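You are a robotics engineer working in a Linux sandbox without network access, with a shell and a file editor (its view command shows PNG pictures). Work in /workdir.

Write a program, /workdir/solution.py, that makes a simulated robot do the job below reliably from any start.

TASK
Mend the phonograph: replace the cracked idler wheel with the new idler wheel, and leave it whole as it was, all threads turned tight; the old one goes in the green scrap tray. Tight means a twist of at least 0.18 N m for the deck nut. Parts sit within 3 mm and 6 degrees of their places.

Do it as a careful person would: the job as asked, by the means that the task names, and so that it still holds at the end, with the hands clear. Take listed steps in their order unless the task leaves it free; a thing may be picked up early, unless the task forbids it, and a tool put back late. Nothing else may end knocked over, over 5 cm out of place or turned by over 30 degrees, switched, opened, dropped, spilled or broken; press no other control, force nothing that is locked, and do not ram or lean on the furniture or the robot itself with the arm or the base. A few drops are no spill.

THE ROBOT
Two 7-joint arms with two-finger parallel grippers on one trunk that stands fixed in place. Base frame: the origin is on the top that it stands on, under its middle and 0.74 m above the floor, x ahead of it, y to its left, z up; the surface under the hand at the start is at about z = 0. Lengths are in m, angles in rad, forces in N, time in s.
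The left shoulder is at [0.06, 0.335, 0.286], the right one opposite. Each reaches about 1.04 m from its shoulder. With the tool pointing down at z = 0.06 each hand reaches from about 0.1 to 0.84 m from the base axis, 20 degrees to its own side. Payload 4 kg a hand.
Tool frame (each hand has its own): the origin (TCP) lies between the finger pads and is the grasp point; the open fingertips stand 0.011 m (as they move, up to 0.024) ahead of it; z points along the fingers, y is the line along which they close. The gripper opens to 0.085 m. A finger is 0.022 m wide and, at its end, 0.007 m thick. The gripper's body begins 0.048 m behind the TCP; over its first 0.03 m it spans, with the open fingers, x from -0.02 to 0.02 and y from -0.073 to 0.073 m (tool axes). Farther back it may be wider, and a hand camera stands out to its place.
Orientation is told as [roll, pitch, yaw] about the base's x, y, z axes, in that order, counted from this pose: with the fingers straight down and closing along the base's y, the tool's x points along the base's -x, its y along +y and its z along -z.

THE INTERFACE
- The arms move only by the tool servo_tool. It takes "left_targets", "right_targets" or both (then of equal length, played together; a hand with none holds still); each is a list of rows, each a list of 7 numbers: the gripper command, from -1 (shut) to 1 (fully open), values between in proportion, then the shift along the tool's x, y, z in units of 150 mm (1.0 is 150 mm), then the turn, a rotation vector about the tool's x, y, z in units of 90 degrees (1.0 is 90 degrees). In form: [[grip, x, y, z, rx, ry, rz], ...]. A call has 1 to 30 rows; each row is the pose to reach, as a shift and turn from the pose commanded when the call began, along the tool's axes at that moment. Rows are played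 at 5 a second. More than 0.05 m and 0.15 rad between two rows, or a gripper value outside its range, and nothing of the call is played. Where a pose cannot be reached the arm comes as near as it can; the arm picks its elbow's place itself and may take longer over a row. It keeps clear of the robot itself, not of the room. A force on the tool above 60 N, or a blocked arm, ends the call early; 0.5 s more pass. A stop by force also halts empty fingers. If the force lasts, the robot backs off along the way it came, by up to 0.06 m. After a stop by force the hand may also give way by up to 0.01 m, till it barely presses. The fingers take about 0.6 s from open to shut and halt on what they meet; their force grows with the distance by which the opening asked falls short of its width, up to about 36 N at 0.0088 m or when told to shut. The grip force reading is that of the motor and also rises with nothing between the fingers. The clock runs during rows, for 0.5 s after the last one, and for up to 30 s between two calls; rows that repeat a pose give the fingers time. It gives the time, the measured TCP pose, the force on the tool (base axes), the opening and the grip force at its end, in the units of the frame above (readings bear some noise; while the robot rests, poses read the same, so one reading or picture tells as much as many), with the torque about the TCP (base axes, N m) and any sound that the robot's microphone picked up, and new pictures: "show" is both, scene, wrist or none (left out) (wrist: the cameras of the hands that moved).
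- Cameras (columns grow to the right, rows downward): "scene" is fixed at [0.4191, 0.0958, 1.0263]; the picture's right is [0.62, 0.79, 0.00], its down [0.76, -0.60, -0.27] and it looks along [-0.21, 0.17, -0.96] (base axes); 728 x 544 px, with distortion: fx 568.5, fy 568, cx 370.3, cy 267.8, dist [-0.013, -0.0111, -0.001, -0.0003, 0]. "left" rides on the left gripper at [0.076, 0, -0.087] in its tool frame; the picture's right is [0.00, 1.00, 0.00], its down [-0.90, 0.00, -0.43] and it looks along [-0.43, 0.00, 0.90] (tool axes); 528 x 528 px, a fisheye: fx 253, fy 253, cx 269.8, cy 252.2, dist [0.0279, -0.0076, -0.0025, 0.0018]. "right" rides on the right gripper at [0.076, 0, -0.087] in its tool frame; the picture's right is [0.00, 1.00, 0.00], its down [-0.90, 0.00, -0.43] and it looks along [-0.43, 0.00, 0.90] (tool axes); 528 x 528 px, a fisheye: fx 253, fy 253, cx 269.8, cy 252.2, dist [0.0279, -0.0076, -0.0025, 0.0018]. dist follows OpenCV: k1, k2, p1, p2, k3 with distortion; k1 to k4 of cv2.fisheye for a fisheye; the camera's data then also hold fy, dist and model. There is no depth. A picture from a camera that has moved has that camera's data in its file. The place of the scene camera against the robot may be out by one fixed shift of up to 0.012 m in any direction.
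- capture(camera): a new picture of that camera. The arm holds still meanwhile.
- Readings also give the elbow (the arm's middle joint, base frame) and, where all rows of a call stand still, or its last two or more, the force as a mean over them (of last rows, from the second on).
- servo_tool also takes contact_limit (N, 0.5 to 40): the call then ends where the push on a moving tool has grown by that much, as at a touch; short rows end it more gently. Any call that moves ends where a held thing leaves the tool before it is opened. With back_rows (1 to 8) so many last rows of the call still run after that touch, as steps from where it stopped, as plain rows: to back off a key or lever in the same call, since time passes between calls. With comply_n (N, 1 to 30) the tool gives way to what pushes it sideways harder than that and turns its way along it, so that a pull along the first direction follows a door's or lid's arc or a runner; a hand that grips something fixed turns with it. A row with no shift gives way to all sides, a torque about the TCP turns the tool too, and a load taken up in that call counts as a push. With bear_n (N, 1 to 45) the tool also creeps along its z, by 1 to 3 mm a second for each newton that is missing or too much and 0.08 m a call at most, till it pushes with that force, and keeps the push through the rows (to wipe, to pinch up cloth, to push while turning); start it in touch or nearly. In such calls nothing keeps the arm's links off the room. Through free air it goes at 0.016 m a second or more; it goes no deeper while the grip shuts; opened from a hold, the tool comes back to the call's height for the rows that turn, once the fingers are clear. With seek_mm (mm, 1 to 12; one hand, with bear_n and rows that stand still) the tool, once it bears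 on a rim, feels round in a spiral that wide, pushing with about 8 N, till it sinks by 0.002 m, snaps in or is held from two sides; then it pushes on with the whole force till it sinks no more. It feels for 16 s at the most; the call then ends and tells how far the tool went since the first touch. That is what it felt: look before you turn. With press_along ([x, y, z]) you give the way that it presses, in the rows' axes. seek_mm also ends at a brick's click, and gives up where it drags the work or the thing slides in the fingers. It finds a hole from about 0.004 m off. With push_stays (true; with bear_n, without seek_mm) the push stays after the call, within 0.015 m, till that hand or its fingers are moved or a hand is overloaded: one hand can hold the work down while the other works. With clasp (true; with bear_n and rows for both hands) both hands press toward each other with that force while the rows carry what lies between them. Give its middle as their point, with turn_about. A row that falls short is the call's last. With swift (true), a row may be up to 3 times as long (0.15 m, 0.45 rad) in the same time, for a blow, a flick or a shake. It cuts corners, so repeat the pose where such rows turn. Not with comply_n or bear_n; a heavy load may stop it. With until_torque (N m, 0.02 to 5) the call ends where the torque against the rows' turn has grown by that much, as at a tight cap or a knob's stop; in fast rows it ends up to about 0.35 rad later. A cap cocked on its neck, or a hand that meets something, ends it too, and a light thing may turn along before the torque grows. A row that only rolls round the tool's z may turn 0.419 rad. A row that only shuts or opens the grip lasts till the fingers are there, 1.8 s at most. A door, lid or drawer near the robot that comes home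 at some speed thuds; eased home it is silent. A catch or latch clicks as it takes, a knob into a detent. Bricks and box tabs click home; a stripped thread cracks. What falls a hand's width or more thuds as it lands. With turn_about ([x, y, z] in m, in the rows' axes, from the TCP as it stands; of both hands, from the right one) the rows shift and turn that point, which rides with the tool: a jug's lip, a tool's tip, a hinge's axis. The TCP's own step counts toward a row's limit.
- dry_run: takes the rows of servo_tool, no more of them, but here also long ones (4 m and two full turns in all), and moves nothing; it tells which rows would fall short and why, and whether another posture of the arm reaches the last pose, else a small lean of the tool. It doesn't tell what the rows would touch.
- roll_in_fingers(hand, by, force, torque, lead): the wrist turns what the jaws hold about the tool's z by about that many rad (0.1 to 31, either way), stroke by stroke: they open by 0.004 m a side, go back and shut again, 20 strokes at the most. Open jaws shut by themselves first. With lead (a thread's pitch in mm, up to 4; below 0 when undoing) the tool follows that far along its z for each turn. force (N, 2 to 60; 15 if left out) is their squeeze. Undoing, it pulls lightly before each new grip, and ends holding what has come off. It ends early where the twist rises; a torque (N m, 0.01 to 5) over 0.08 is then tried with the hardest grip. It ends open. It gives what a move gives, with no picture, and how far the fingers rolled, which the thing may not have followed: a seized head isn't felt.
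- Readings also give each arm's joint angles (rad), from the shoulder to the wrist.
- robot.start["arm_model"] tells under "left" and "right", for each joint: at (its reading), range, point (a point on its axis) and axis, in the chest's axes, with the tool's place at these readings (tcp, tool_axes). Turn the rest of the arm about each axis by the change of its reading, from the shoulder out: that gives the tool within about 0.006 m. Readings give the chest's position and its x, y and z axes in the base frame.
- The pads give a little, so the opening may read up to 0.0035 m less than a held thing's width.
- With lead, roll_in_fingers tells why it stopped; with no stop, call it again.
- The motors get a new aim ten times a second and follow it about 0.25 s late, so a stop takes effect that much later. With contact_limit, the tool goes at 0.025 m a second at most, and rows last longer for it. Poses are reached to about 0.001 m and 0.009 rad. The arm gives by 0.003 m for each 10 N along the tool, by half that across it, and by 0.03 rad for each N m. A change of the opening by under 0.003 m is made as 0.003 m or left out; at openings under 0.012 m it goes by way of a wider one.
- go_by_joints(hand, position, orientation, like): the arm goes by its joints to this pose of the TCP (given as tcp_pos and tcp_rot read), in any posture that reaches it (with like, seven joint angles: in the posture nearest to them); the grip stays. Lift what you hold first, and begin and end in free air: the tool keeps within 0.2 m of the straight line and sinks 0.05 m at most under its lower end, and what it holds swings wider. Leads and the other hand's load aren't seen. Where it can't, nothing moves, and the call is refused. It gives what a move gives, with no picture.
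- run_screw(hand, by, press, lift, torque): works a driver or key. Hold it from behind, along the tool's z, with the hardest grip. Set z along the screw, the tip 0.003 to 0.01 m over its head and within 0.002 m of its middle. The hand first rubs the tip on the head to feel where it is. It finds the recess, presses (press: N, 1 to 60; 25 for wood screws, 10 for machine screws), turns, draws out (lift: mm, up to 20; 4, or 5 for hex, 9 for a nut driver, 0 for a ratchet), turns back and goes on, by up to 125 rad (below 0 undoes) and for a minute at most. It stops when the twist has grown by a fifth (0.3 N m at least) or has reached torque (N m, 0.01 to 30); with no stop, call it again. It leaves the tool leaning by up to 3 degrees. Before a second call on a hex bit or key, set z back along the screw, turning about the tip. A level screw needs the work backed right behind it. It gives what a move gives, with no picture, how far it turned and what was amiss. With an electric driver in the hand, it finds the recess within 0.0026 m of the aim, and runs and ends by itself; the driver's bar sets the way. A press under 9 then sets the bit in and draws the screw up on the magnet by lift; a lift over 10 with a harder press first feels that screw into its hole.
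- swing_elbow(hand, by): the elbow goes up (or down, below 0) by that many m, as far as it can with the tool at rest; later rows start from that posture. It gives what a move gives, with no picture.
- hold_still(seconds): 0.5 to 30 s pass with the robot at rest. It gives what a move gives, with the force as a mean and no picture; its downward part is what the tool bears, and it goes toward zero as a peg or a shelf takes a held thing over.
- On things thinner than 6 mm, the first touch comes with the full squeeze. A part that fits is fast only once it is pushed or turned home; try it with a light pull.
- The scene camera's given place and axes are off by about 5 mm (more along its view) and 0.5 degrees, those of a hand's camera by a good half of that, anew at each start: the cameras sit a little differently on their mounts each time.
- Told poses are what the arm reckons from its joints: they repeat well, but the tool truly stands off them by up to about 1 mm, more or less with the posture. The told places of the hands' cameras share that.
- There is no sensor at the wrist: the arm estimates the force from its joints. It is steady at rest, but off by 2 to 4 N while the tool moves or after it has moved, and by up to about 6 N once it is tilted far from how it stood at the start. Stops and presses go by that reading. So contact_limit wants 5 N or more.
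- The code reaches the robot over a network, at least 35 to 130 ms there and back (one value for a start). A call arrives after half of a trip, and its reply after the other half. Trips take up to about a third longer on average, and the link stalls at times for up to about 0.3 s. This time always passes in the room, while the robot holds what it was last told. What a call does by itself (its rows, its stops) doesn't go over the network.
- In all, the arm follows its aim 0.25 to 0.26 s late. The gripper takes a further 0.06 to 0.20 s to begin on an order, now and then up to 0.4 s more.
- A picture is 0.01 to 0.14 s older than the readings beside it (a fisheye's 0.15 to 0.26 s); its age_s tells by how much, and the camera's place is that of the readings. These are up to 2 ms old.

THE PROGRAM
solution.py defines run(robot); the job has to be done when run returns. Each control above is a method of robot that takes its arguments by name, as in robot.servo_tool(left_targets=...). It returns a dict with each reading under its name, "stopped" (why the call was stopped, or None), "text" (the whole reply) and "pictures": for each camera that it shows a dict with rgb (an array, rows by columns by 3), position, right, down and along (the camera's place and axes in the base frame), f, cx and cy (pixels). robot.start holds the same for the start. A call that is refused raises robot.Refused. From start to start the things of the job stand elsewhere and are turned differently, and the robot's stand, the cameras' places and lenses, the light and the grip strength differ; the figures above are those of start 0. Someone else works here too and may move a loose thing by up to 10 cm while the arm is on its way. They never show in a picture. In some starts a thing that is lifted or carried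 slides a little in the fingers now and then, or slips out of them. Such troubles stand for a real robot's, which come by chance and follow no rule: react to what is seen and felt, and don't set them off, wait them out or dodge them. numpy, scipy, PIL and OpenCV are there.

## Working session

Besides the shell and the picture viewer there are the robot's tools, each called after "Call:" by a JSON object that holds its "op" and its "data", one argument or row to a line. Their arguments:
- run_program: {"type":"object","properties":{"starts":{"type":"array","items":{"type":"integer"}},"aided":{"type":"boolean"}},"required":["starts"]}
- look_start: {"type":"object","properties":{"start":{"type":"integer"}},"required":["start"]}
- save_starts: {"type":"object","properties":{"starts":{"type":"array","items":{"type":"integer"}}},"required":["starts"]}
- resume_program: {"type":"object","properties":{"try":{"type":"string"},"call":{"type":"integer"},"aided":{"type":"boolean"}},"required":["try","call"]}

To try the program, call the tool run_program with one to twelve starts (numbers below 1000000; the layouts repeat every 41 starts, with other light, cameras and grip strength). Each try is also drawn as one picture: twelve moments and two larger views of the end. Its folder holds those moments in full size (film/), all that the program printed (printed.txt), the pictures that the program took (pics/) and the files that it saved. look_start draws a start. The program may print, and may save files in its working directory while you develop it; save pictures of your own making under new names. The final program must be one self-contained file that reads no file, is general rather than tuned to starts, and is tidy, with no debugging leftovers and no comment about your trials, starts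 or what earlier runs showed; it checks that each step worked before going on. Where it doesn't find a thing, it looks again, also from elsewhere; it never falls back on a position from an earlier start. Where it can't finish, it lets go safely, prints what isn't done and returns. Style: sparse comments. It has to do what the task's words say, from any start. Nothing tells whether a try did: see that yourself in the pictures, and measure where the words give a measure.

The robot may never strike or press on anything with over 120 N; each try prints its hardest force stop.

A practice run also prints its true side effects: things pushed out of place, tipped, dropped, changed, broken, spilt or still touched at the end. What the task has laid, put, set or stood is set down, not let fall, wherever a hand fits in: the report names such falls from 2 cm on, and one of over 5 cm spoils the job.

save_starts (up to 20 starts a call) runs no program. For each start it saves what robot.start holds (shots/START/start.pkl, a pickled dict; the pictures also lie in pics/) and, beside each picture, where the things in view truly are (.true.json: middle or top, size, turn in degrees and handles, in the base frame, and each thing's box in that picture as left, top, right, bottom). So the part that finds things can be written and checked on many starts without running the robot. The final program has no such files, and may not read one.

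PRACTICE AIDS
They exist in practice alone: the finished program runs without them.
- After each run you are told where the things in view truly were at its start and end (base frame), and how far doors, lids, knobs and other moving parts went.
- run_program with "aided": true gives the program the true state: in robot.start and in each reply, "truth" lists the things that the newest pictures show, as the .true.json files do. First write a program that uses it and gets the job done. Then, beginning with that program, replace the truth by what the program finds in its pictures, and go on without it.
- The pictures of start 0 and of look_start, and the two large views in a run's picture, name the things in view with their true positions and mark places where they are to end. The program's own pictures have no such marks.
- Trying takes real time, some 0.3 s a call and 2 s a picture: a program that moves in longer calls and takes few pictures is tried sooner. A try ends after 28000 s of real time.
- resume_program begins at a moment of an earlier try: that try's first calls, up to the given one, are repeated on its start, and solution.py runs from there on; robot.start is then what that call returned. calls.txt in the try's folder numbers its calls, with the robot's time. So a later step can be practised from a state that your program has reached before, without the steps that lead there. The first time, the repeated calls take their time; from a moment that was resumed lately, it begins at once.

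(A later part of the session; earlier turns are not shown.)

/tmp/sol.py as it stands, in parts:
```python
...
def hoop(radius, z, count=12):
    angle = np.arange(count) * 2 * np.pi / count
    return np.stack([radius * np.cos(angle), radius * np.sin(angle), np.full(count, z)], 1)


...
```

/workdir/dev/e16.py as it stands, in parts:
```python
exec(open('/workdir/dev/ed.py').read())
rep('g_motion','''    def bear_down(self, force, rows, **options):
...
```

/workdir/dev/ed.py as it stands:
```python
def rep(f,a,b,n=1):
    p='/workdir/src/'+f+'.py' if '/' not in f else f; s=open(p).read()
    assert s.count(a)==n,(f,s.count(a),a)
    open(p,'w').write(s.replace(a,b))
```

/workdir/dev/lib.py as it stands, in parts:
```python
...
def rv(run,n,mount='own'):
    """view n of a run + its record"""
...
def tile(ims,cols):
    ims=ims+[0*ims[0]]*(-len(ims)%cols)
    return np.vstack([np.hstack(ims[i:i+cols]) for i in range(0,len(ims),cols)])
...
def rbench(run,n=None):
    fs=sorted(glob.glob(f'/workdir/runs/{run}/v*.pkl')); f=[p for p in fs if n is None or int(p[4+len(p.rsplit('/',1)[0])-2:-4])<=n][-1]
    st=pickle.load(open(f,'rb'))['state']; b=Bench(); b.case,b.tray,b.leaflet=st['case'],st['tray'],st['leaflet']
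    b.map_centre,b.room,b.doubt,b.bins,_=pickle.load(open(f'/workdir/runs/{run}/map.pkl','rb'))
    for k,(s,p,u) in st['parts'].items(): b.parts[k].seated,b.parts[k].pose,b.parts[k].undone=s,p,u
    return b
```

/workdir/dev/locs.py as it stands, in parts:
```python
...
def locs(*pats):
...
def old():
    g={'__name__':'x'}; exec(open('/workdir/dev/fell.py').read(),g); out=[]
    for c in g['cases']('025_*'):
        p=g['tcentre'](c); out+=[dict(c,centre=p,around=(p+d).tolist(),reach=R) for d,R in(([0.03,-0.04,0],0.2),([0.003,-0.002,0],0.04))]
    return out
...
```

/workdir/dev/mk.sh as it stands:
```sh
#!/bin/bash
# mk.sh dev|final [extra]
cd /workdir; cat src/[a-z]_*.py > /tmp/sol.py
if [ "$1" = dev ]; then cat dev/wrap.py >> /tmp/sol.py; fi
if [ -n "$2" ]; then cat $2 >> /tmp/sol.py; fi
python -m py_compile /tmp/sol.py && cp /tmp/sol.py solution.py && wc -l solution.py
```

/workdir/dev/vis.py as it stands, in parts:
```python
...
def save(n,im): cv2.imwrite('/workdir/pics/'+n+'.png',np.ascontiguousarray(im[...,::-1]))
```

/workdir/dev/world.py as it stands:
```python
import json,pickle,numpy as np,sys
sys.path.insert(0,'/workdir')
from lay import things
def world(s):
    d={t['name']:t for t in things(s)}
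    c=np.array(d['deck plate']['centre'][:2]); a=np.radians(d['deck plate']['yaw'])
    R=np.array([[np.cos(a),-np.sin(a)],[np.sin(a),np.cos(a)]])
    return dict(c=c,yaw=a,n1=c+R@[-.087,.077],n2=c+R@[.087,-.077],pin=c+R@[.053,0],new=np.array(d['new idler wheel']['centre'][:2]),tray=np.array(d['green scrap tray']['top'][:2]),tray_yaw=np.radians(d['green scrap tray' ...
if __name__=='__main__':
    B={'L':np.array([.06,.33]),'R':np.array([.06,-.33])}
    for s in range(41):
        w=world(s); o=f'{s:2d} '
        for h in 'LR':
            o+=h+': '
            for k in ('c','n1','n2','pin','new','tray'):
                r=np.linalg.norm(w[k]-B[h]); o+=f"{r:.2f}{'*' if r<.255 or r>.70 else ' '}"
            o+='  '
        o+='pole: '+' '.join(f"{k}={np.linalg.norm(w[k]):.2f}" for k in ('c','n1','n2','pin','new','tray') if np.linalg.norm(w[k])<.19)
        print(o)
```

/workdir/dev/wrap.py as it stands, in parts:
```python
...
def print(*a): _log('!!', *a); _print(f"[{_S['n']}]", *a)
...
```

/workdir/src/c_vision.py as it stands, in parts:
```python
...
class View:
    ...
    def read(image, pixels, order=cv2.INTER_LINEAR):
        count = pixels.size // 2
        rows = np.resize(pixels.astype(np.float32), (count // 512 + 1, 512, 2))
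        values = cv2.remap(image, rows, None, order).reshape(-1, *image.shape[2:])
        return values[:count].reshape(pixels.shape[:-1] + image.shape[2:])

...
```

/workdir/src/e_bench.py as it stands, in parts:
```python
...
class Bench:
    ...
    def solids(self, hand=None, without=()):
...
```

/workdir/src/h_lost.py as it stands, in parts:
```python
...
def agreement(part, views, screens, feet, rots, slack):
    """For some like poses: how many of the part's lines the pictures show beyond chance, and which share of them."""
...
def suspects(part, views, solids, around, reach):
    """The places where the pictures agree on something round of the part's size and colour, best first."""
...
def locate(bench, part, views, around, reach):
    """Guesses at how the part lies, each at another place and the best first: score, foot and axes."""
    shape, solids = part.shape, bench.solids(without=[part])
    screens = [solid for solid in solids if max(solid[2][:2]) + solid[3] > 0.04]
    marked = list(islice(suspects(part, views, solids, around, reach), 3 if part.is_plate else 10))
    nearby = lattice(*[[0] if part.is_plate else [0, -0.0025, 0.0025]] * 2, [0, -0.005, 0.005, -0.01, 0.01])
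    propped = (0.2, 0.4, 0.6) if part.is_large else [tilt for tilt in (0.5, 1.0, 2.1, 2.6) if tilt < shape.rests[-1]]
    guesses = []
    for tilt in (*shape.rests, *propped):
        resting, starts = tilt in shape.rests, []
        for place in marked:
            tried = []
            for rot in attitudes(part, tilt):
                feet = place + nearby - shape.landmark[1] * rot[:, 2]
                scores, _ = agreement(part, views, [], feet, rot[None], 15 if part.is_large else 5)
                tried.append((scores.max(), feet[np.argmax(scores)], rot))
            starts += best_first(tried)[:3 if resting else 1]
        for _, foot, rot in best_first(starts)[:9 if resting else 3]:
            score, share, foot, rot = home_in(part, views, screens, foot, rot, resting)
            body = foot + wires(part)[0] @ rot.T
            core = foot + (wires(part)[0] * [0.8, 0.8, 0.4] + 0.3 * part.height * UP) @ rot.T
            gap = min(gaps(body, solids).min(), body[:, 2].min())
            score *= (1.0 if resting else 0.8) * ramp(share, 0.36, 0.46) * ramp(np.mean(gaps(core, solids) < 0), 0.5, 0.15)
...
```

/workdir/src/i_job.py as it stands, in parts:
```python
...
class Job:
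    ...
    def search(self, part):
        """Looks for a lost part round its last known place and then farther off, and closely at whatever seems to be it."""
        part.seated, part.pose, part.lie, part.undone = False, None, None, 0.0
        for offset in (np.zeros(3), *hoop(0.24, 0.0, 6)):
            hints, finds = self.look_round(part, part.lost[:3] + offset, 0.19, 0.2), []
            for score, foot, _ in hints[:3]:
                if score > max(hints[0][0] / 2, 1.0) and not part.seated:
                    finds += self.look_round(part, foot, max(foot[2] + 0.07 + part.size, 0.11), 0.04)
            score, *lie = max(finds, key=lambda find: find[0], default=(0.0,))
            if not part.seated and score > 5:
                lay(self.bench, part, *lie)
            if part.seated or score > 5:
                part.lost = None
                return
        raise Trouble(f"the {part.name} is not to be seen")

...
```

```bash
cd /workdir && python - <<'E'
exec(open('/workdir/dev/ed.py').read())
rep('h_lost', "agreement(part, views, [], feet, rot[None], 15 if part.is_large else 5)", "agreement(part, views, screens, feet, rot[None], 15 if part.is_large else 5)")
E
cat dev/lib.py | head -40; dev/mk.sh dev; (time OMP_NUM_THREADS=1 python dev/locs.py '028_*' | sort -n) 2>&1 | tail -30; OMP_NUM_THREADS=1 python dev/locs.py old | sort -n
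```

```text
import sys,glob,pickle,time
sys.path.insert(0,'/workdir/dev')
exec(''.join(open(f).read() for f in sorted(glob.glob('/workdir/src/[a-z]_*.py'))))
from vis import load,save
from world import world
np.set_printoptions(precision=2,suppress=True,linewidth=170)
def mkview(pic,read=None,mount=None):
    read=read or pic['read']; v=View(pic,mount)
    if v.fisheye:
        h=min(HANDS,key=lambda h:np.linalg.norm(np.array(read[h+'_tcp_pos'])-pic['position']))
        v.hand=h; v.pos=np.array(read[h+'_tcp_pos']); v.rot=Rotation.from_euler('xyz',read[h+'_tcp_rot']).as_matrix()@FLIP
        v.hide_hand(v.pos,v.rot,read[h+'_grip_width'])
    return v
def lv(p,mount=None): return mkview(load(p),mount=mount)
def startviews(s):
    st=load(f'/workdir/shots/{s}/start.pkl'); return [mkview(st['pictures'][c],st) for c in('left','right','scene')]
S12=[0,1,4,6,9,10,16,21,26,29,34,38]
def rv(run,n,mount='own'):
    """view n of a run + its record"""
    import os
    from PIL import Image
    d=pickle.load(open(f'/workdir/runs/{run}/v{n:03d}.pkl','rb'))
    vs=sorted(glob.glob(f'/workdir/runs/{run}/v*.pkl')); f=[p for p in sorted(glob.glob(f'/workdir/runs/{run}/pics/*.png')) if '/000_' not in p]
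    d['rgb']=np.array(Image.open(f[vs.index(f'/workdir/runs/{run}/v{n:03d}.pkl')]).convert('RGB'))
    d['position']=d['pose'][0]+d['pose'][1]@[0.076,0,-0.087]
    v=View(d,d['mount'] if isinstance(mount,str) else mount); v.hide_hand(*d['pose'],d['width']); v.d=d
    return v
def crop(v,p,r=40,k=8,edges=None,pose=None,mask=False):
    c=np.round(v.project(np.array(p[:3],float))).astype(int); im=np.pad(v.rgb*(1-0.5*mask*(v.free==0))[...,None],((r,r),(r,r),(0,0)))
    c=np.clip(c,0,[v.rgb.shape[1]-1,v.rgb.shape[0]-1])
    im=cv2.resize(im[c[1]:c[1]+2*r,c[0]:c[0]+2*r].astype(np.uint8),None,fx=k,fy=k,interpolation=cv2.INTER_CUBIC)
    if edges is not None:
        for ps,col in zip(pose if isinstance(pose,list) else [pose],[(255,0,0),(0,255,0),(0,0,255)]):
            pts,_,_=facing(v,edges,ps)
            for q in v.project(carry(ps,pts)) if len(pts) else []: cv2.circle(im,tuple(np.round((q-c+r+0.5)*k).astype(int).tolist()),2,col,-1)
    return im
def tile(ims,cols):
    ims=ims+[0*ims[0]]*(-len(ims)%cols)
    return np.vstack([np.hstack(ims[i:i+cols]) for i in range(0,len(ims),cols)])
TN={'spindle cap': 'spindle cap', 'adaptor ring': 'singles adaptor ring', 'platter': 'turntable platter', 'rear nut': 'deck nut', 'front nut': 'deck nut', 'deck plate': 'deck plate', 'keeper cap': 'keeper', 'old wheel': 'cracked idler', 'new wheel': 'new idler'}
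2128 solution.py
0 28_112 adaptor ring R0.2 tilt  -1 sus [] t 3 BAD  | 15.8 t0 efar | 11.8 t9 efar | 6.8 t0 efar
1 28_112 adaptor ring R0.04 tilt  -1 sus [] t 2 BAD  | 15.8 t0 efar | 13.5 t3 efar | 4.5 t14 efar
2 28_112 platter      R0.2 tilt  23 sus [0] t 5 ok   | 18.8 t23 e[2, 1, -1] | 18.7 t23 e[2, 1, 0] | 13.6 t20 e[3, 1, -1]
3 28_112 platter      R0.04 tilt  23 sus [0, 1, 3, 5, 8] t 3 ok   | 20.2 t23 e[2, 1, -1] | 19.3 t23 e[2, 1, -1] | 19.3 t23 e[2, 1, 0]
4 28_112 platter      R0.2 tilt   0 sus [0] t 3 ok   | 30.8 t0 e[1, 2, 0] | 24.9 t0 e[1, 2, 0] | 23.7 t1 e[2, 2, 0]
5 28_112 platter      R0.04 tilt   0 sus [0, 1, 3, 5, 8] t 3 ok   | 29.9 t0 e[1, 2, 0] | 29.8 t0 e[1, 2, 0] | 29.8 t0 e[1, 2, 0]
6 28_112 deck plate   R0.2 tilt   3 sus [0] t 12 ok   | 28.1 t3 e[2, 0, 1] | 25.4 t3 e[2, 0, 1] | 0.8 t0 e[1, 0, 0]
7 28_112 deck plate   R0.04 tilt   3 sus [0] t 12 ok   | 28.3 t3 e[2, 0, 1] | 7.0 t6 e[2, -1, 0] | 2.2 t0 e[3, 0, 1]
8 28_112 deck plate   R0.2 tilt   0 sus [1] t 10 ok   | 57.9 t0 e[2, 2, 2] | 56.3 t0 e[2, 2, 2] | 55.3 t0 e[2, 2, 2]
9 28_112 deck plate   R0.04 tilt   0 sus [0, 1] t 8 ok   | 58.8 t0 e[2, 2, 2] | 58.5 t0 e[2, 1, 2] | 58.5 t0 e[2, 1, 2]
10 28_113 front nut    R0.2 tilt   0 sus [0] t 4 ok   | 18.8 t0 e[0, 1, -1] | 14.8 t5 e[0, 0, -1] | 10.0 t19 e[-1, 3, 0]
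11 28_113 front nut    R0.04 tilt   0 sus [0, 1, 4, 5, 8] t 4 ok   | 15.8 t0 e[0, 0, 0] | 12.6 t0 e[0, 1, -1] | 12.4 t5 e[0, 0, 0]
12 28_114 rear nut     R0.2 tilt  90 sus [1] t 4 ok   | 5.1 t90 e[-5, -1, 0] | 0.3 t155 e[-1, 1, 6] | 0.2 t3 efar
13 28_114 rear nut     R0.2 tilt  90 sus [] t 4 BAD  | 2.2 t0 efar | 0.6 t42 efar | 0.3 t90 efar
14 28_114 rear nut     R0.2 tilt  90 sus [] t 4 none | 0.3 t0 efar | 0.2 t90 efar | 0.1 t156 efar
15 28_114 rear nut     R0.2 tilt  90 sus [] t 4 BAD  | 2.1 t53 efar | 1.3 t145 efar | 0.8 t49 efar
16 28_114 rear nut     R0.2 tilt  90 sus [] t 4 none | 0.0 t0 efar | -0.0 t0 efar | -0.0 t0 efar
17 28_114 rear nut     R0.2 tilt  90 sus [0, 2, 8] t 4 near | 7.5 t90 e[-4, -2, 3] | 7.1 t90 e[-4, -2, 2] | 6.2 t90 e[-4, -2, 3]
18 28_114 rear nut     R0.2 tilt  90 sus [0, 3, 6] t 3 ok   | 4.0 t90 e[0, -1, 2] | 3.1 t33 e[-4, 3, -6] | 2.7 t31 e[-4, 2, -4]
19 28_115 spindle cap  R0.2 tilt   0 sus [0] t 5 ok   | 16.8 t0 e[0, 0, -2] | 14.4 t180 e[0, 0, -5] | 11.8 t2 e[0, 0, -2]
20 28_115 spindle cap  R0.04 tilt   0 sus [0, 1, 3, 4, 8] t 3 ok   | 17.4 t0 e[1, 0, -1] | 14.2 t0 e[1, -1, -1] | 14.0 t1 e[1, 0, -1]
21 28_115 keeper cap   R0.2 tilt   0 sus [1] t 4 ok   | 8.2 t0 e[0, 0, 0] | 6.7 t5 e[0, 0, 0] | 4.9 t28 e[-1, 0, 2]
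22 28_115 keeper cap   R0.04 tilt   0 sus [0, 7] t 3 ok   | 10.0 t0 e[0, 0, 0] | 8.1 t3 e[0, 0, 0] | 6.1 t180 e[0, 0, 0]
23 28_115 rear nut     R0.2 tilt   0 sus [0, 1, 3, 5, 6, 8] t 3 ok   | 20.5 t0 e[0, -1, -1] | 20.4 t0 e[0, -1, -1] | 17.0 t3 e[0, 0, -1]
24 28_115 rear nut     R0.04 tilt   0 sus [0, 1, 2, 3, 4, 7] t 3 ok   | 19.2 t0 e[0, -1, -1] | 16.0 t0 e[0, 0, -1] | 16.0 t2 e[0, -1, -1]

real	0m58.875s
user	1m53.817s
sys	0m1.753s
0 25_100 deck plate   R0.2 tilt   0 sus [0] t 14 ok   | 61.1 t0 e[0, 1, 1] | 61.0 t0 e[0, 1, 1] | 45.9 t0 e[0, 1, 2]
1 25_100 deck plate   R0.04 tilt   0 sus [0, 1] t 13 ok   | 61.1 t0 e[0, 1, 1] | 61.1 t0 e[0, 1, 1] | 61.1 t0 e[0, 1, 1]
2 25_100 new wheel    R0.2 tilt  28 sus [0] t 4 ok   | 32.1 t27 e[0, 1, -1] | 16.1 t34 e[0, 0, -1] | 12.4 t153 e[-1, -4, -11]
3 25_100 new wheel    R0.04 tilt  28 sus [0, 6] t 3 ok   | 32.1 t27 e[0, 1, -1] | 12.7 t153 e[-1, -4, -11] | 9.4 t38 e[0, 0, 0]
4 25_101 adaptor ring R0.2 tilt   0 sus [0] t 3 ok   | 19.6 t0 e[0, 0, 0] | 13.6 t9 e[0, -1, 1] | 4.9 t22 e[2, 2, 1]
5 25_101 adaptor ring R0.04 tilt   0 sus [0, 7, 9] t 2 ok   | 19.7 t0 e[0, 0, 0] | 13.6 t8 e[0, 0, 1] | 3.8 t29 e[0, 2, 2]
6 25_101 platter      R0.2 tilt   0 sus [0, 1] t 4 ok   | 27.2 t0 e[1, 1, 0] | 27.2 t0 e[1, 1, 0] | 27.2 t0 e[1, 1, 0]
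7 25_101 platter      R0.04 tilt   0 sus [0, 2, 7, 9] t 3 ok   | 27.2 t0 e[1, 1, 0] | 27.2 t0 e[1, 1, 0] | 27.2 t0 e[1, 1, 0]
8 25_101 front nut    R0.2 tilt   0 sus [5] t 4 ok   | 12.5 t0 e[0, 1, -1] | 7.4 t6 e[1, 1, -1] | 1.2 t180 efar
9 25_101 front nut    R0.04 tilt   0 sus [0, 1, 3, 5] t 3 ok   | 12.6 t0 e[0, 1, -1] | 12.5 t0 e[0, 1, -1] | 9.6 t2 e[0, 1, -1]
10 25_101 keeper cap   R0.2 tilt   0 sus [] t 4 BAD  | 2.2 t42 efar | 2.0 t31 efar | 1.8 t0 efar
11 25_101 keeper cap   R0.04 tilt   0 sus [4, 7] t 3 NONE | 1.5 t39 efar | 1.2 t12 efar | 0.5 t13 efar
12 25_101 old wheel    R0.2 tilt 180 sus [0] t 4 ok   | 28.8 t180 e[0, -1, -1] | 23.1 t178 e[0, -1, -1] | 14.5 t22 e[1, 0, 8]
13 25_101 old wheel    R0.04 tilt 180 sus [0, 1, 4, 5] t 4 ok   | 28.8 t180 e[0, -1, -1] | 22.9 t175 e[0, -1, 0] | 17.4 t0 e[0, -1, 8]
14 25_102 spindle cap  R0.2 tilt 180 sus [1] t 4 ok   | 18.6 t180 e[0, 0, -1] | 16.2 t0 e[0, 0, 1] | 15.8 t174 e[0, -1, -1]
15 25_102 spindle cap  R0.04 tilt 180 sus [0, 2, 4, 7] t 3 ok   | 18.3 t180 e[0, 0, -1] | 16.2 t175 e[0, -1, -1] | 16.1 t0 e[0, 0, 1]
16 25_102 adaptor ring R0.2 tilt   0 sus [0] t 2 ok   | 21.3 t0 e[0, 0, 0] | 16.9 t3 e[0, 1, 0] | 4.1 t25 e[-1, 1, 1]
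17 25_102 adaptor ring R0.04 tilt   0 sus [0, 1, 7] t 2 ok   | 21.2 t0 e[0, 0, 0] | 16.4 t3 e[0, 1, -1] | 3.9 t24 e[-2, 2, 1]
18 25_102 platter      R0.2 tilt   0 sus [] t 5 NONE | -0.0 t0 efar | -0.0 t0 efar | -0.0 t0 efar
19 25_102 platter      R0.04 tilt   0 sus [0, 4, 8] t 3 ok   | 18.7 t0 e[0, 0, 0] | 15.2 t0 e[-1, 0, -1] | 13.0 t0 e[-1, 0, -1]
20 25_102 deck plate   R0.2 tilt  17 sus [] t 11 NONE | -0.0 t0 efar | -0.0 t0 efar | -0.0 t0 efar
21 25_102 deck plate   R0.04 tilt  17 sus [0, 1] t 9 ok   | 46.4 t17 e[0, 0, 0] | 46.4 t17 e[0, 0, 0] | 46.3 t17 e[0, 0, 0]
22 25_103 adaptor ring R0.2 tilt  37 sus [2, 9] t 2 ok   | 16.4 t36 e[0, 0, -1] | 14.9 t36 e[0, 0, 0] | 1.7 t33 e[1, 0, -5]
23 25_103 adaptor ring R0.04 tilt  37 sus [0, 3] t 2 ok   | 15.9 t36 e[0, 0, -1] | 9.3 t38 e[0, 1, -2] | 7.3 t40 e[1, -1, 2]
24 25_104 spindle cap  R0.2 tilt 180 sus [5] t 5 ok   | 12.5 t180 e[0, 1, -1] | 8.8 t0 e[0, 1, 2] | 8.0 t168 e[0, 0, -1]
25 25_104 spindle cap  R0.04 tilt 180 sus [0, 8] t 3 ok   | 12.4 t180 e[0, 1, -1] | 9.1 t172 e[0, 0, -1] | 8.8 t0 e[0, 1, 2]
26 25_105 spindle cap  R0.2 tilt  84 sus [1] t 4 near | 7.9 t90 e[-4, -1, -3] | 7.4 t90 e[-1, -1, -4] | 7.4 t90 e[-3, -1, -3]
27 25_105 spindle cap  R0.04 tilt  84 sus [0, 1, 2, 3, 4, 5, 6] t 3 ok   | 8.4 t90 e[-1, 0, -3] | 8.2 t90 e[-3, -1, -2] | 7.8 t90 e[-4, -2, -3]
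28 25_106 front nut    R0.2 tilt   0 sus [2] t 4 ok   | 20.2 t0 e[-1, 0, 0] | 15.9 t2 e[0, 0, -1] | 9.2 t21 e[0, -2, -1]
29 25_106 front nut    R0.04 tilt   0 sus [0, 7] t 4 ok   | 20.2 t0 e[-1, 0, -1] | 15.4 t8 e[0, -1, -1] | 11.2 t17 e[-1, -2, -1]
30 25_106 front nut    R0.2 tilt 180 sus [1] t 4 ok   | 17.7 t180 e[0, -1, -2] | 11.5 t177 e[-1, 0, -2] | 10.3 t0 e[0, 0, -5]
31 25_106 front nut    R0.04 tilt 180 sus [0, 1, 8] t 3 ok   | 17.8 t180 e[0, -1, -2] | 17.7 t180 e[0, -1, -2] | 11.5 t0 e[1, 0, -3]
32 25_106 platter      R0.2 tilt   0 sus [0, 6] t 4 ok   | 30.5 t0 e[-1, 0, 0] | 30.4 t0 e[-1, 0, 0] | 25.3 t0 e[-1, 0, 0]
33 25_106 platter      R0.04 tilt   0 sus [0, 1, 4, 6, 7, 8, 9] t 3 ok   | 30.7 t0 e[-1, 0, 0] | 30.6 t0 e[-1, 0, 0] | 30.6 t0 e[-1, 0, 0]
34 25_107 adaptor ring R0.2 tilt   0 sus [0] t 2 ok   | 20.9 t0 e[0, 0, -1] | 14.2 t6 e[0, -1, -1] | 5.9 t23 e[0, 1, 2]
35 25_107 adaptor ring R0.04 tilt   0 sus [0, 1, 4, 6] t 2 ok   | 20.9 t0 e[0, 0, -1] | 15.6 t5 e[0, -1, 0] | 8.3 t20 e[0, 1, 3]
36 25_107 rear nut     R0.2 tilt 180 sus [0] t 3 ok   | 14.3 t180 e[0, 0, -1] | 11.9 t177 e[0, 0, -1] | 8.9 t0 e[0, 0, -5]
37 25_107 rear nut     R0.04 tilt 180 sus [0, 3, 5] t 3 ok   | 14.3 t180 e[0, 0, -1] | 11.0 t178 e[0, 0, -1] | 9.2 t0 e[0, 0, -5]
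38 25_108 deck plate   R0.2 tilt   0 sus [0] t 13 ok   | 64.6 t0 e[0, 0, 1] | 64.6 t0 e[0, 0, 1] | 51.9 t0 e[0, 0, 1]
39 25_108 deck plate   R0.04 tilt   0 sus [0] t 12 ok   | 64.6 t0 e[0, 0, 1] | 64.6 t0 e[0, 0, 1] | 64.6 t0 e[0, 0, 1]
40 25_108 keeper cap   R0.2 tilt   0 sus [0] t 4 ok   | 12.5 t0 e[-1, 0, 0] | 9.8 t2 e[0, 0, 0] | 8.9 t180 e[-1, 0, 0]
41 25_108 keeper cap   R0.04 tilt   0 sus [0, 2, 7] t 3 ok   | 12.5 t0 e[-1, 0, 0] | 12.5 t0 e[-1, 0, 0] | 10.5 t3 e[-1, 0, 0]
42 25_109 adaptor ring R0.2 tilt   0 sus [0] t 2 ok   | 21.5 t0 e[1, 0, 0] | 17.1 t1 e[1, 1, 0] | 8.5 t18 e[2, 2, 2]
43 25_109 adaptor ring R0.04 tilt   0 sus [0, 2, 7] t 2 ok   | 21.5 t0 e[1, 1, 0] | 13.8 t7 e[1, 0, 0] | 6.0 t22 e[0, 3, 0]
44 25_109 platter      R0.2 tilt   0 sus [0, 4, 8] t 4 ok   | 30.8 t0 e[0, 0, -1] | 30.8 t0 e[0, 0, -1] | 30.8 t0 e[0, 0, -1]
45 25_109 platter      R0.04 tilt   0 sus [1, 2] t 3 ok   | 30.8 t0 e[0, 0, -1] | 30.8 t0 e[0, 0, -1] | 30.8 t0 e[0, 0, -1]
46 25_109 front nut    R0.2 tilt   0 sus [0] t 3 ok   | 15.6 t0 e[-1, 0, -1] | 12.0 t7 e[-1, -1, -1] | 10.3 t15 e[-1, -2, 1]
47 25_109 front nut    R0.04 tilt   0 sus [0, 7] t 3 ok   | 15.6 t0 e[-1, 0, 0] | 12.6 t5 e[-1, -1, 0] | 10.3 t14 e[1, 0, 0]
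48 25_110 deck plate   R0.2 tilt   0 sus [0] t 10 ok   | 58.5 t0 e[1, 0, 1] | 58.5 t0 e[1, 0, 1] | 46.8 t0 e[1, 0, 1]
49 25_110 deck plate   R0.04 tilt   0 sus [0] t 9 ok   | 58.6 t0 e[1, 0, 1] | 58.5 t0 e[1, 0, 1] | 58.4 t0 e[1, 0, 1]
50 25_110 old wheel    R0.2 tilt 146 sus [1] t 4 ok   | 31.7 t146 e[0, 0, -2] | 25.4 t146 e[0, 0, -2] | 25.2 t146 e[0, 0, -2]
51 25_110 old wheel    R0.04 tilt 146 sus [0, 6] t 4 ok   | 31.7 t146 e[0, 0, -2] | 25.5 t146 e[0, 0, -2] | 22.9 t143 e[0, 0, -2]
52 25_111 deck plate   R0.2 tilt   5 sus [1] t 11 ok   | 42.9 t6 e[0, 0, 2] | 3.0 t0 e[0, -2, 3] | 1.5 t0 e[0, -2, 2]
53 25_111 deck plate   R0.04 tilt   5 sus [0, 1] t 10 ok   | 46.7 t5 e[0, 0, 1] | 16.5 t7 e[-1, 0, 5] | 3.3 t0 e[0, -2, 3]
```

```bash
cd /workdir && cat > /tmp/t.py <<'E'
import sys; sys.argv=['x','old']
g={'__name__':'x'}; exec(open('/workdir/dev/locs.py').read(),g); globals().update(g)
for i,c in enumerate(old()):
    if c['name'] not in('deck plate','platter') or c['reach']<0.1: continue
    b=rbench(c['run'],c['ns'][0]); part=b.parts[c['name']]; part.seated,part.pose=False,None
    vs=[rv(c['run'],n) for n in c['ns']]; p=c['centre']
    s=list(islice(suspects(part,vs,b.solids(without=[part]),np.array(c['around']),0.2),60))
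    print(i,c['name'],c['tilt'],[(k,((q-p)*1e3).round().tolist()) for k,q in enumerate(s) if np.linalg.norm(q-p)<0.025][:3])
    if i==20: save('t',tile([v.rgb for v in vs],2))
E
python /tmp/t.py
```

```text
0 deck plate 0 [(0, [1.0, 0.0, 10.0]), (14, [-2.0, 3.0, -5.0])]
6 platter 0 [(0, [1.0, 0.0, 17.0]), (1, [1.0, 0.0, -10.0]), (43, [13.0, -3.0, -13.0])]
18 platter 0 [(32, [-5.0, -6.0, 0.0])]
20 deck plate 17 [(3, [1.0, 0.0, 7.0]), (34, [4.0, 0.0, -8.0])]
32 platter 0 [(0, [-2.0, 0.0, 17.0]), (6, [-2.0, -3.0, -7.0])]
38 deck plate 0 [(0, [1.0, 0.0, 7.0])]
44 platter 0 [(0, [1.0, 0.0, 17.0]), (4, [-2.0, 3.0, -7.0]), (8, [10.0, 0.0, -1.0])]
48 deck plate 0 [(0, [1.0, 0.0, 7.0])]
52 deck plate 5 [(1, [-2.0, 0.0, 7.0])][ WARN:0@7.165] global loadsave.cpp:1063 imwrite_ Unsupported depth image for selected encoder is fallbacked to CV_8U.
```

View /workdir/pics/t.png

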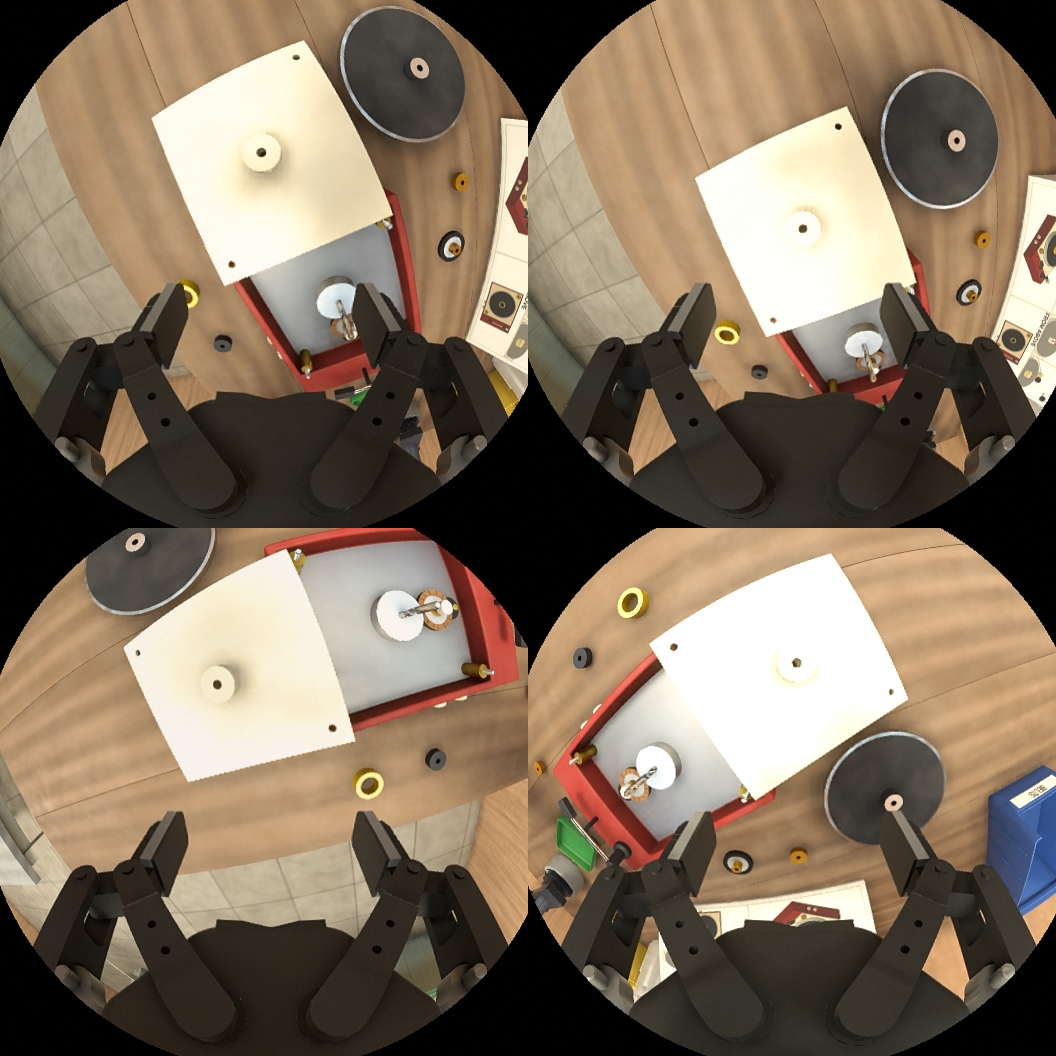

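```bash
cd /workdir && python - <<'E'
exec(open('/workdir/dev/ed.py').read())
rep('h_lost', "3 if part.is_plate else 10))", "6 if part.is_plate else 12))")
rep('i_job', "for offset in (np.zeros(3), *hoop(0.24, 0.0, 6)):", "for offset in (np.zeros(3), *hoop(0.24, 0.0, 6), *hoop(0.1, 0.0, 5)):")
E
OMP_NUM_THREADS=1 python dev/locs.py old 20 52 | sort -n
(echo "DROPS, SEED, CHANCE = 3, 2, {'*':0.3,'spindle cap':0.3,'platter':0.1,'deck plate':0.1,'adaptor ring':0.2}"; cat dev/x_drop.py) > /tmp/x.py; dev/mk.sh dev /tmp/x.py
```

```text
20 25_102 deck plate   R0.2 tilt  17 sus [3] t 17 ok   | 46.4 t17 e[0, 0, 0] | 46.4 t17 e[0, 0, 0] | -0.0 t0 e[1, 0, -19]
52 25_111 deck plate   R0.2 tilt   5 sus [1] t 19 ok   | 42.9 t6 e[0, 0, 2] | 3.0 t0 e[0, -2, 3] | 1.5 t0 e[0, -2, 2]
2152 solution.py
```

Call:
{"op": "run_program", "data": {
  "starts": [114,116,117,118,119,120,121,122],
  "aided": true
}}

```text
start 114: the program ran to its end; ended at 1109 s after 540 calls; force stops 0; side effects: none; picture: runs/029_start114/film.png
truly, at the start (base frame, m): phonograph case middle [0.424, 0.009, 0.053], turned 140.0 degrees; new idler wheel middle [0.678, 0.167, 0.009], turned 120.0 degrees; deck plate middle [0.439, -0.011, 0.064], turned 140.0 degrees; turntable platter middle [0.439, -0.011, 0.079], turned 140.0 degrees; singles adaptor ring middle [0.439, -0.011, 0.086], turned 140.0 degrees; deck nut middle [0.456, -0.126, 0.067], turned 140.0 degrees; deck nut middle [0.423, 0.104, 0.067], turned 140.0 degrees; spindle cap middle [0.439, -0.011, 0.104], turned 140.0 degrees; green scrap tray top [0.147, 0.036, 0.004], turned -6.0 degrees; leaflet middle [0.512, -0.3, 0.133], turned -177.0 degrees; scrap tray middle [0.147, 0.036, 0.011], turned 174.0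 degrees
truly, at the end (base frame, m): phonograph case middle [0.422, 0.007, 0.053], turned 140.0 degrees; new idler wheel middle [0.398, 0.021, 0.034], turned 80.0 degrees; deck plate middle [0.438, -0.014, 0.064], turned 140.0 degrees; turntable platter middle [0.438, -0.014, 0.079], turned 139.0 degrees; singles adaptor ring middle [0.438, -0.014, 0.086], turned 140.0 degrees; idler keeper cap middle [0.398, 0.021, 0.049], turned 140.0 degrees; deck nut middle [0.454, -0.128, 0.067], turned -65.0 degrees; deck nut middle [0.422, 0.102, 0.067], turned -117.0 degrees; spindle cap middle [0.438, -0.013, 0.104], turned 140.0 degrees; cracked idler wheel middle [0.151, 0.039, 0.013], turned -155.0 degrees; green scrap tray top [0.147, 0.036, 0.004], turned -6.0 degrees; leaflet middle [0.512, -0.3, 0.133], turned -177.0 degrees
DROP front nut; [152] Trying again: the front nut is no longer in the hand.
   front nut: 6 tilt 172 err [-1. -0.] true z 0.055 tilt 170
   front nut: 16 tilt 90 err [ 0. -1.] true z -0.005 tilt 90
   front nut: 19 tilt 0 err [-0. -1.] true z 0.0 tilt 0
end 1108.7 s 540 calls, cpu 47

start 116: the program ran to its end; ended at 909 s after 422 calls; force stops 0; side effects: pressed on yard fence with the arm or base; picture: runs/029_start116/film.png
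truly, at the start (base frame, m): phonograph case middle [0.269, 0.296, 0.053], turned -107.0 degrees; new idler wheel middle [0.019, 0.499, 0.009], turned 179.0 degrees; deck plate middle [0.281, 0.319, 0.064], turned -107.0 degrees; turntable platter middle [0.281, 0.319, 0.079], turned -107.0 degrees; singles adaptor ring middle [0.281, 0.319, 0.086], turned -107.0 degrees; deck nut middle [0.38, 0.38, 0.067], turned -107.0 degrees; deck nut middle [0.182, 0.258, 0.067], turned -107.0 degrees; spindle cap middle [0.281, 0.319, 0.104], turned -107.0 degrees; green scrap tray top [0.049, 0.206, 0.004], turned 89.0 degrees; leaflet middle [0.544, 0.27, 0.133], turned -94.0 degrees; parts bin middle [0.48, -0.2, 0.063], turned -90.0 degrees; scrap tray middle [0.049, 0.206, 0.011], turned -91.0 degrees; parts bin middle [0.48, 0.84, 0.063], turned -90.0 degrees
truly, at the end (base frame, m): 
DROP adaptor ring; [69] Trying again: the adaptor ring is no longer in the hand.
   adaptor ring: 21 tilt 0 err [-0. -0.] true z 0.0 tilt 0
DROP rear nut; [154] Trying again: the rear nut is no longer in the hand.
   rear nut: 18 tilt 46 err [-0. -1.] true z -0.007 tilt 44
   rear nut: 22 tilt 0 err [-0. -1.] true z 0.0 tilt 0
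DROP front nut; [326] Trying again: the front nut is no longer in the hand.
   front nut: 12 tilt 180 err  true z None tilt None
[351] Trying again: the front nut is no longer in the hand.
   front nut: 12 tilt 180 err [ 0. -0.] true z 0.0 tilt 180
[380] Trying again: the fingers meet something at the front nut.
   front nut: 11 tilt 180 err [-0.  0.] true z 0.0 tilt 180
[418] Trying again: the left hand finds no way.
[418] Stopped: there is no place for the front nut. Not done: front nut to the table, deck plate to the table, keeper cap to the table, old wheel to the tray, new wheel to the seat, keeper cap to the seat, deck plate to the seat, front nut to the seat, rear nut to the seat, platter to the seat, adaptor ring to the seat, spindle cap to the seat
end 908.6 s 422 calls, cpu 99

start 117: the program ran to its end; ended at 751 s after 360 calls; force stops 0; side effects: none; picture: runs/029_start117/film.png
truly, at the start (base frame, m): phonograph case middle [0.349, 0.125, 0.053], turned -171.0 degrees; new idler wheel middle [0.633, 0.184, 0.009], turned -148.0 degrees; deck plate middle [0.374, 0.124, 0.064], turned -171.0 degrees; turntable platter middle [0.374, 0.124, 0.079], turned -171.0 degrees; singles adaptor ring middle [0.374, 0.124, 0.086], turned -171.0 degrees; deck nut middle [0.473, 0.062, 0.067], turned -171.0 degrees; deck nut middle [0.276, 0.187, 0.067], turned -171.0 degrees; spindle cap middle [0.374, 0.124, 0.104], turned -171.0 degrees; green scrap tray top [0.105, 0.169, 0.004], turned 17.0 degrees; leaflet middle [0.419, -0.197, 0.133], turned -166.0 degrees
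truly, at the end (base frame, m): phonograph case middle [0.348, 0.125, 0.053], turned -171.0 degrees; new idler wheel middle [0.321, 0.116, 0.034], turned -169.0 degrees; deck plate middle [0.585, 0.333, 0.009], turned -163.0 degrees; turntable platter middle [0.345, 0.35, 0.017], turned -139.0 degrees; singles adaptor ring middle [0.164, -0.041, 0.008], turned 146.0 degrees; idler keeper cap middle [0.406, -0.021, 0.008], turned -94.0 degrees; deck nut middle [0.555, 0.17, 0.008], turned -86.0 degrees; deck nut middle [0.33, -0.041, 0.008], turned -121.0 degrees; spindle cap middle [0.57, 0.094, 0.008], turned -167.0 degrees; cracked idler wheel middle [0.105, 0.17, 0.013], turned -164.0 degrees; green scrap tray top [0.105, 0.169, 0.004], turned 17.0 degrees
DROP adaptor ring; [57] Trying again: the adaptor ring is no longer in the hand.
   adaptor ring: 18 tilt 0 err [1. 1.] true z 0.0 tilt 0
DROP keeper cap; [195] Trying again: the keeper cap is no longer in the hand.
   on pin
[214] Trying again: the fingers missed the keeper cap.
   keeper cap: 6 tilt 90 err [-1.  1.] true z 0.019 tilt 86
   keeper cap: 18 tilt 0 err [-0.  1.] true z 0.0 tilt 0
DROP keeper cap; [316] Trying again: the keeper cap is no longer in the hand.
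   on pin
[340] Trying again: the fingers missed the keeper cap.
   keeper cap: 8 tilt 90 err [-0.  1.] true z -0.003 tilt 86
[358] Stopped: the keeper cap could not be brought to the seat. Not done: keeper cap to the seat, deck plate to the seat, front nut to the seat, rear nut to the seat, platter to the seat, adaptor ring to the seat, spindle cap to the seat
end 751.2 s 360 calls, cpu 54

start 118: the program ran to its end; ended at 549 s after 249 calls; force stops 0; side effects: none; picture: runs/029_start118/film.png
truly, at the start (base frame, m): phonograph case middle [0.438, 0.167, 0.053], turned 154.0 degrees; new idler wheel middle [0.401, -0.073, 0.009], turned -145.0 degrees; deck plate middle [0.458, 0.152, 0.064], turned 154.0 degrees; turntable platter middle [0.458, 0.152, 0.079], turned 154.0 degrees; singles adaptor ring middle [0.458, 0.152, 0.086], turned 154.0 degrees; deck nut middle [0.502, 0.045, 0.067], turned 154.0 degrees; deck nut middle [0.414, 0.259, 0.067], turned 154.0 degrees; spindle cap middle [0.458, 0.152, 0.104], turned 154.0 degrees; green scrap tray top [0.153, 0.148, 0.004], turned -2.0 degrees; leaflet middle [0.467, -0.24, 0.133], turned -180.0 degrees; scrap tray middle [0.153, 0.148, 0.011], turned 178.0 degrees
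truly, at the end (base frame, m): phonograph case middle [0.437, 0.167, 0.053], turned 153.0 degrees; new idler wheel middle [0.401, -0.073, 0.009], turned -145.0 degrees; deck plate middle [0.457, 0.151, 0.064], turned 153.0 degrees; turntable platter middle [0.684, 0.03, 0.017], turned 146.0 degrees; singles adaptor ring middle [0.489, 0.362, 0.008], turned -177.0 degrees; deck nut middle [0.477, 0.276, 0.012], turned -74.0 degrees; deck nut middle [0.414, 0.259, 0.067], turned 153.0 degrees; spindle cap middle [0.305, 0.018, 0.008], turned 120.0 degrees
DROP rear nut; [107] Trying again: the rear nut is no longer in the hand.
   rear nut: 4 tilt 90 err [-0. -1.] true z -0.005 tilt 90
   rear nut: 4 tilt 90 err [-0. -1.] true z -0.005 tilt 90
   rear nut: 1 NONE true z -0.005 tilt 90
   rear nut: 0 NONE true z 0.059 tilt 0
   rear nut: -0 NONE true z 0.059 tilt 0
   rear nut: 0 NONE true z 0.059 tilt 0
   rear nut: 1 NONE true z 0.059 tilt 0
   rear nut: 4 tilt 90 err [-0. -0.] true z -0.005 tilt 90
   rear nut: 1 NONE true z -0.005 tilt 90
   rear nut: 5 tilt 90 err [-0. -1.] true z -0.005 tilt 90
[247] Stopped: the rear nut could not be brought to the table. Not done: rear nut to the table, front nut to the table, deck plate to the table, keeper cap to the table, old wheel to the tray, new wheel to the seat, keeper cap to the seat, deck plate to the seat, front nut to the seat, rear nut to the seat, platter to the seat, adaptor ring to the seat, spindle cap to the seat
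end 549.2 s 249 calls, cpu 75

start 119: the program ran to its end; ended at 1077 s after 556 calls; force stops 0; side effects: none; picture: runs/029_start119/film.png
truly, at the start (base frame, m): phonograph case middle [0.432, 0.202, 0.053], turned 175.0 degrees; new idler wheel middle [0.731, 0.072, 0.009], turned -87.0 degrees; deck plate middle [0.457, 0.195, 0.064], turned 175.0 degrees; turntable platter middle [0.457, 0.195, 0.079], turned 175.0 degrees; singles adaptor ring middle [0.457, 0.195, 0.086], turned 175.0 degrees; deck nut middle [0.537, 0.111, 0.067], turned 175.0 degrees; deck nut middle [0.377, 0.279, 0.067], turned 175.0 degrees; spindle cap middle [0.457, 0.195, 0.104], turned 175.0 degrees; green scrap tray top [0.163, 0.015, 0.004], turned 9.0 degrees; scrap tray middle [0.163, 0.015, 0.011], turned -171.0 degrees; leaflet middle [0.374, -0.284, 0.133], turned 179.0 degrees
truly, at the end (base frame, m): phonograph case middle [0.432, 0.203, 0.053], turned 174.0 degrees; deck plate middle [0.457, 0.196, 0.064], turned 175.0 degrees; turntable platter middle [0.457, 0.196, 0.079], turned 175.0 degrees; singles adaptor ring middle [0.457, 0.196, 0.086], turned 174.0 degrees; deck nut middle [0.536, 0.11, 0.066], turned -30.0 degrees; deck nut middle [0.378, 0.281, 0.066], turned -26.0 degrees; spindle cap middle [0.457, 0.196, 0.104], turned 148.0 degrees; cracked idler wheel middle [0.162, 0.015, 0.013], turned 143.0 degrees; green scrap tray top [0.163, 0.015, 0.004], turned 9.0 degrees
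DROP spindle cap; [45] Trying again: the spindle cap is no longer in the hand.
   spindle cap: 18 tilt 0 err [-1. -1.] true z 0.0 tilt 0
DROP keeper cap; [202] Trying again: the keeper cap is no longer in the hand.
   on pin
[247] Trying again: the new wheel is gone from its place.
   new wheel: 40 tilt 0 err [ 0. -1.] true z 0.0 tilt 0
DROP new wheel; [277] Trying again: the new wheel is no longer in the hand.
   new wheel: 28 tilt 146 err [ 0. -1.] true z 0.009 tilt 146
   new wheel: 41 tilt 0 err [-0. -1.] true z 0.0 tilt 0
end 1077.2 s 556 calls, cpu 54

start 120: the program ran to its end; ended at 1415 s after 776 calls; force stops 0; side effects: none; picture: runs/029_start120/film.png
truly, at the start (base frame, m): phonograph case middle [0.213, -0.11, 0.053], turned 10.0 degrees; new idler wheel middle [-0.006, -0.164, 0.009], turned 141.0 degrees; deck plate middle [0.188, -0.11, 0.064], turned 10.0 degrees; turntable platter middle [0.188, -0.11, 0.079], turned 10.0 degrees; singles adaptor ring middle [0.188, -0.11, 0.086], turned 10.0 degrees; deck nut middle [0.088, -0.05, 0.067], turned 10.0 degrees; deck nut middle [0.287, -0.17, 0.067], turned 10.0 degrees; spindle cap middle [0.188, -0.11, 0.104], turned 10.0 degrees; green scrap tray top [0.478, -0.175, 0.004], turned -148.0 degrees; scrap tray middle [0.478, -0.175, 0.011], turned 32.0 degrees
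truly, at the end (base frame, m): phonograph case middle [0.214, -0.11, 0.053], turned 10.0 degrees; deck plate middle [0.188, -0.109, 0.064], turned 10.0 degrees; turntable platter middle [0.189, -0.109, 0.079], turned 10.0 degrees; singles adaptor ring middle [0.189, -0.109, 0.086], turned 10.0 degrees; deck nut middle [0.089, -0.049, 0.067], turned 179.0 degrees; deck nut middle [0.287, -0.169, 0.067], turned 157.0 degrees; spindle cap middle [0.188, -0.109, 0.104], turned -24.0 degrees; cracked idler wheel middle [0.478, -0.176, 0.013], turned -14.0 degrees; green scrap tray top [0.478, -0.175, 0.004], turned -148.0 degrees; leaflet middle [0.398, 0.334, 0.133], turned -12.0 degrees
DROP spindle cap; [46] Trying again: the spindle cap is no longer in the hand.
   spindle cap: 14 tilt 180 err [-0.  0.] true z 0.078 tilt 180
   spindle cap: 6 tilt 90 err [-0.  1.] true z -0.005 tilt 84
   spindle cap: 18 tilt 0 err [0. 0.] true z 0.0 tilt 0
DROP keeper cap; [382] Trying again: the keeper cap is no longer in the hand.
   keeper cap: 10 tilt 0 err [-0.  0.] true z 0.055 tilt 0
   keeper cap: 18 tilt 0 err [-0. -0.] true z 0.0 tilt 0
DROP spindle cap; [731] Trying again: the spindle cap is no longer in the hand.
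   spindle cap: 18 tilt 0 err [ 0. -0.] true z 0.0 tilt 0
end 1414.5 s 776 calls, cpu 81

start 121: the program ran to its end; ended at 1164 s after 602 calls; force stops 0; side effects: none; picture: runs/029_start121/film.png
truly, at the start (base frame, m): phonograph case middle [0.435, 0.194, 0.053], turned -170.0 degrees; new idler wheel middle [0.56, -0.096, 0.009], turned -60.0 degrees; deck plate middle [0.46, 0.193, 0.064], turned -170.0 degrees; turntable platter middle [0.46, 0.193, 0.079], turned -170.0 degrees; singles adaptor ring middle [0.46, 0.193, 0.086], turned -170.0 degrees; deck nut middle [0.56, 0.132, 0.067], turned -170.0 degrees; deck nut middle [0.361, 0.254, 0.067], turned -170.0 degrees; spindle cap middle [0.461, 0.193, 0.104], turned -170.0 degrees; green scrap tray top [0.2, 0.021, 0.004], turned 0.0 degrees; scrap tray middle [0.2, 0.021, 0.011], turned -180.0 degrees; leaflet middle [0.498, -0.269, 0.133], turned -177.0 degrees
truly, at the end (base frame, m): phonograph case middle [0.434, 0.193, 0.053], turned -170.0 degrees; deck plate middle [0.459, 0.192, 0.064], turned -170.0 degrees; turntable platter middle [0.459, 0.191, 0.079], turned -170.0 degrees; singles adaptor ring middle [0.459, 0.191, 0.086], turned -170.0 degrees; deck nut middle [0.558, 0.131, 0.066], turned -52.0 degrees; spindle cap middle [0.459, 0.192, 0.104], turned -170.0 degrees; cracked idler wheel middle [0.2, 0.024, 0.013], turned 7.0 degrees; green scrap tray top [0.2, 0.021, 0.004], turned 0.0 degrees
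DROP old wheel; [194] Trying again: the old wheel is no longer in the hand.
   old wheel: 8 tilt 103 err [-1. -1.] true z 0.014 tilt 101
   old wheel: 35 tilt 0 err [-0.  1.] true z 0.0 tilt 0
DROP front nut; [335] Trying again: the front nut is no longer in the hand.
   front nut: 15 tilt 0 err [ 0. -0.] true z 0.0 tilt 0
DROP rear nut; [419] Trying again: the rear nut is no longer in the hand.
   rear nut: 13 tilt 48 err [-1. -0.] true z 0.052 tilt 44
   rear nut: 20 tilt 0 err [-1.  1.] true z 0.0 tilt 0
[534] Trying again: the platter is not where it was.
end 1164.0 s 602 calls, cpu 67

start 122: the program ran to its end; ended at 1081 s after 528 calls; force stops 0; side effects: none; picture: runs/029_start122/film.png
truly, at the start (base frame, m): phonograph case middle [0.428, 0.087, 0.053], turned -136.0 degrees; new idler wheel middle [0.489, -0.132, 0.009], turned 95.0 degrees; deck plate middle [0.449, 0.101, 0.064], turned -136.0 degrees; turntable platter middle [0.449, 0.101, 0.079], turned -136.0 degrees; singles adaptor ring middle [0.449, 0.101, 0.086], turned -136.0 degrees; deck nut middle [0.565, 0.107, 0.067], turned -136.0 degrees; deck nut middle [0.333, 0.096, 0.067], turned -136.0 degrees; spindle cap middle [0.449, 0.101, 0.104], turned -136.0 degrees; green scrap tray top [0.175, 0.072, 0.004], turned 4.0 degrees; scrap tray middle [0.175, 0.072, 0.011], turned -176.0 degrees; leaflet middle [0.392, -0.388, 0.133], turned -176.0 degrees
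truly, at the end (base frame, m): phonograph case middle [0.426, 0.09, 0.053], turned -136.0 degrees; deck plate middle [0.448, 0.104, 0.064], turned -136.0 degrees; turntable platter middle [0.448, 0.104, 0.079], turned -137.0 degrees; singles adaptor ring middle [0.449, 0.104, 0.086], turned -129.0 degrees; deck nut middle [0.564, 0.108, 0.066], turned 16.0 degrees; deck nut middle [0.332, 0.098, 0.066], turned -2.0 degrees; spindle cap middle [0.448, 0.103, 0.104], turned -137.0 degrees; cracked idler wheel middle [0.174, 0.073, 0.013], turned 154.0 degrees; green scrap tray top [0.175, 0.072, 0.004], turned 4.0 degrees
[207] Trying again: the new wheel is no longer in the hand.
   new wheel: 43 tilt 0 err [1. 1.] true z 0.0 tilt 0
DROP keeper cap; [261] Trying again: the keeper cap is no longer in the hand.
   keeper cap: 12 tilt 0 err [-0.  0.] true z 0.022 tilt 0
DROP adaptor ring; [466] Trying again: the adaptor ring is no longer in the hand.
   adaptor ring: 19 tilt 0 err [0. 0.] true z 0.078 tilt 0
end 1081.3 s 528 calls, cpu 42
```

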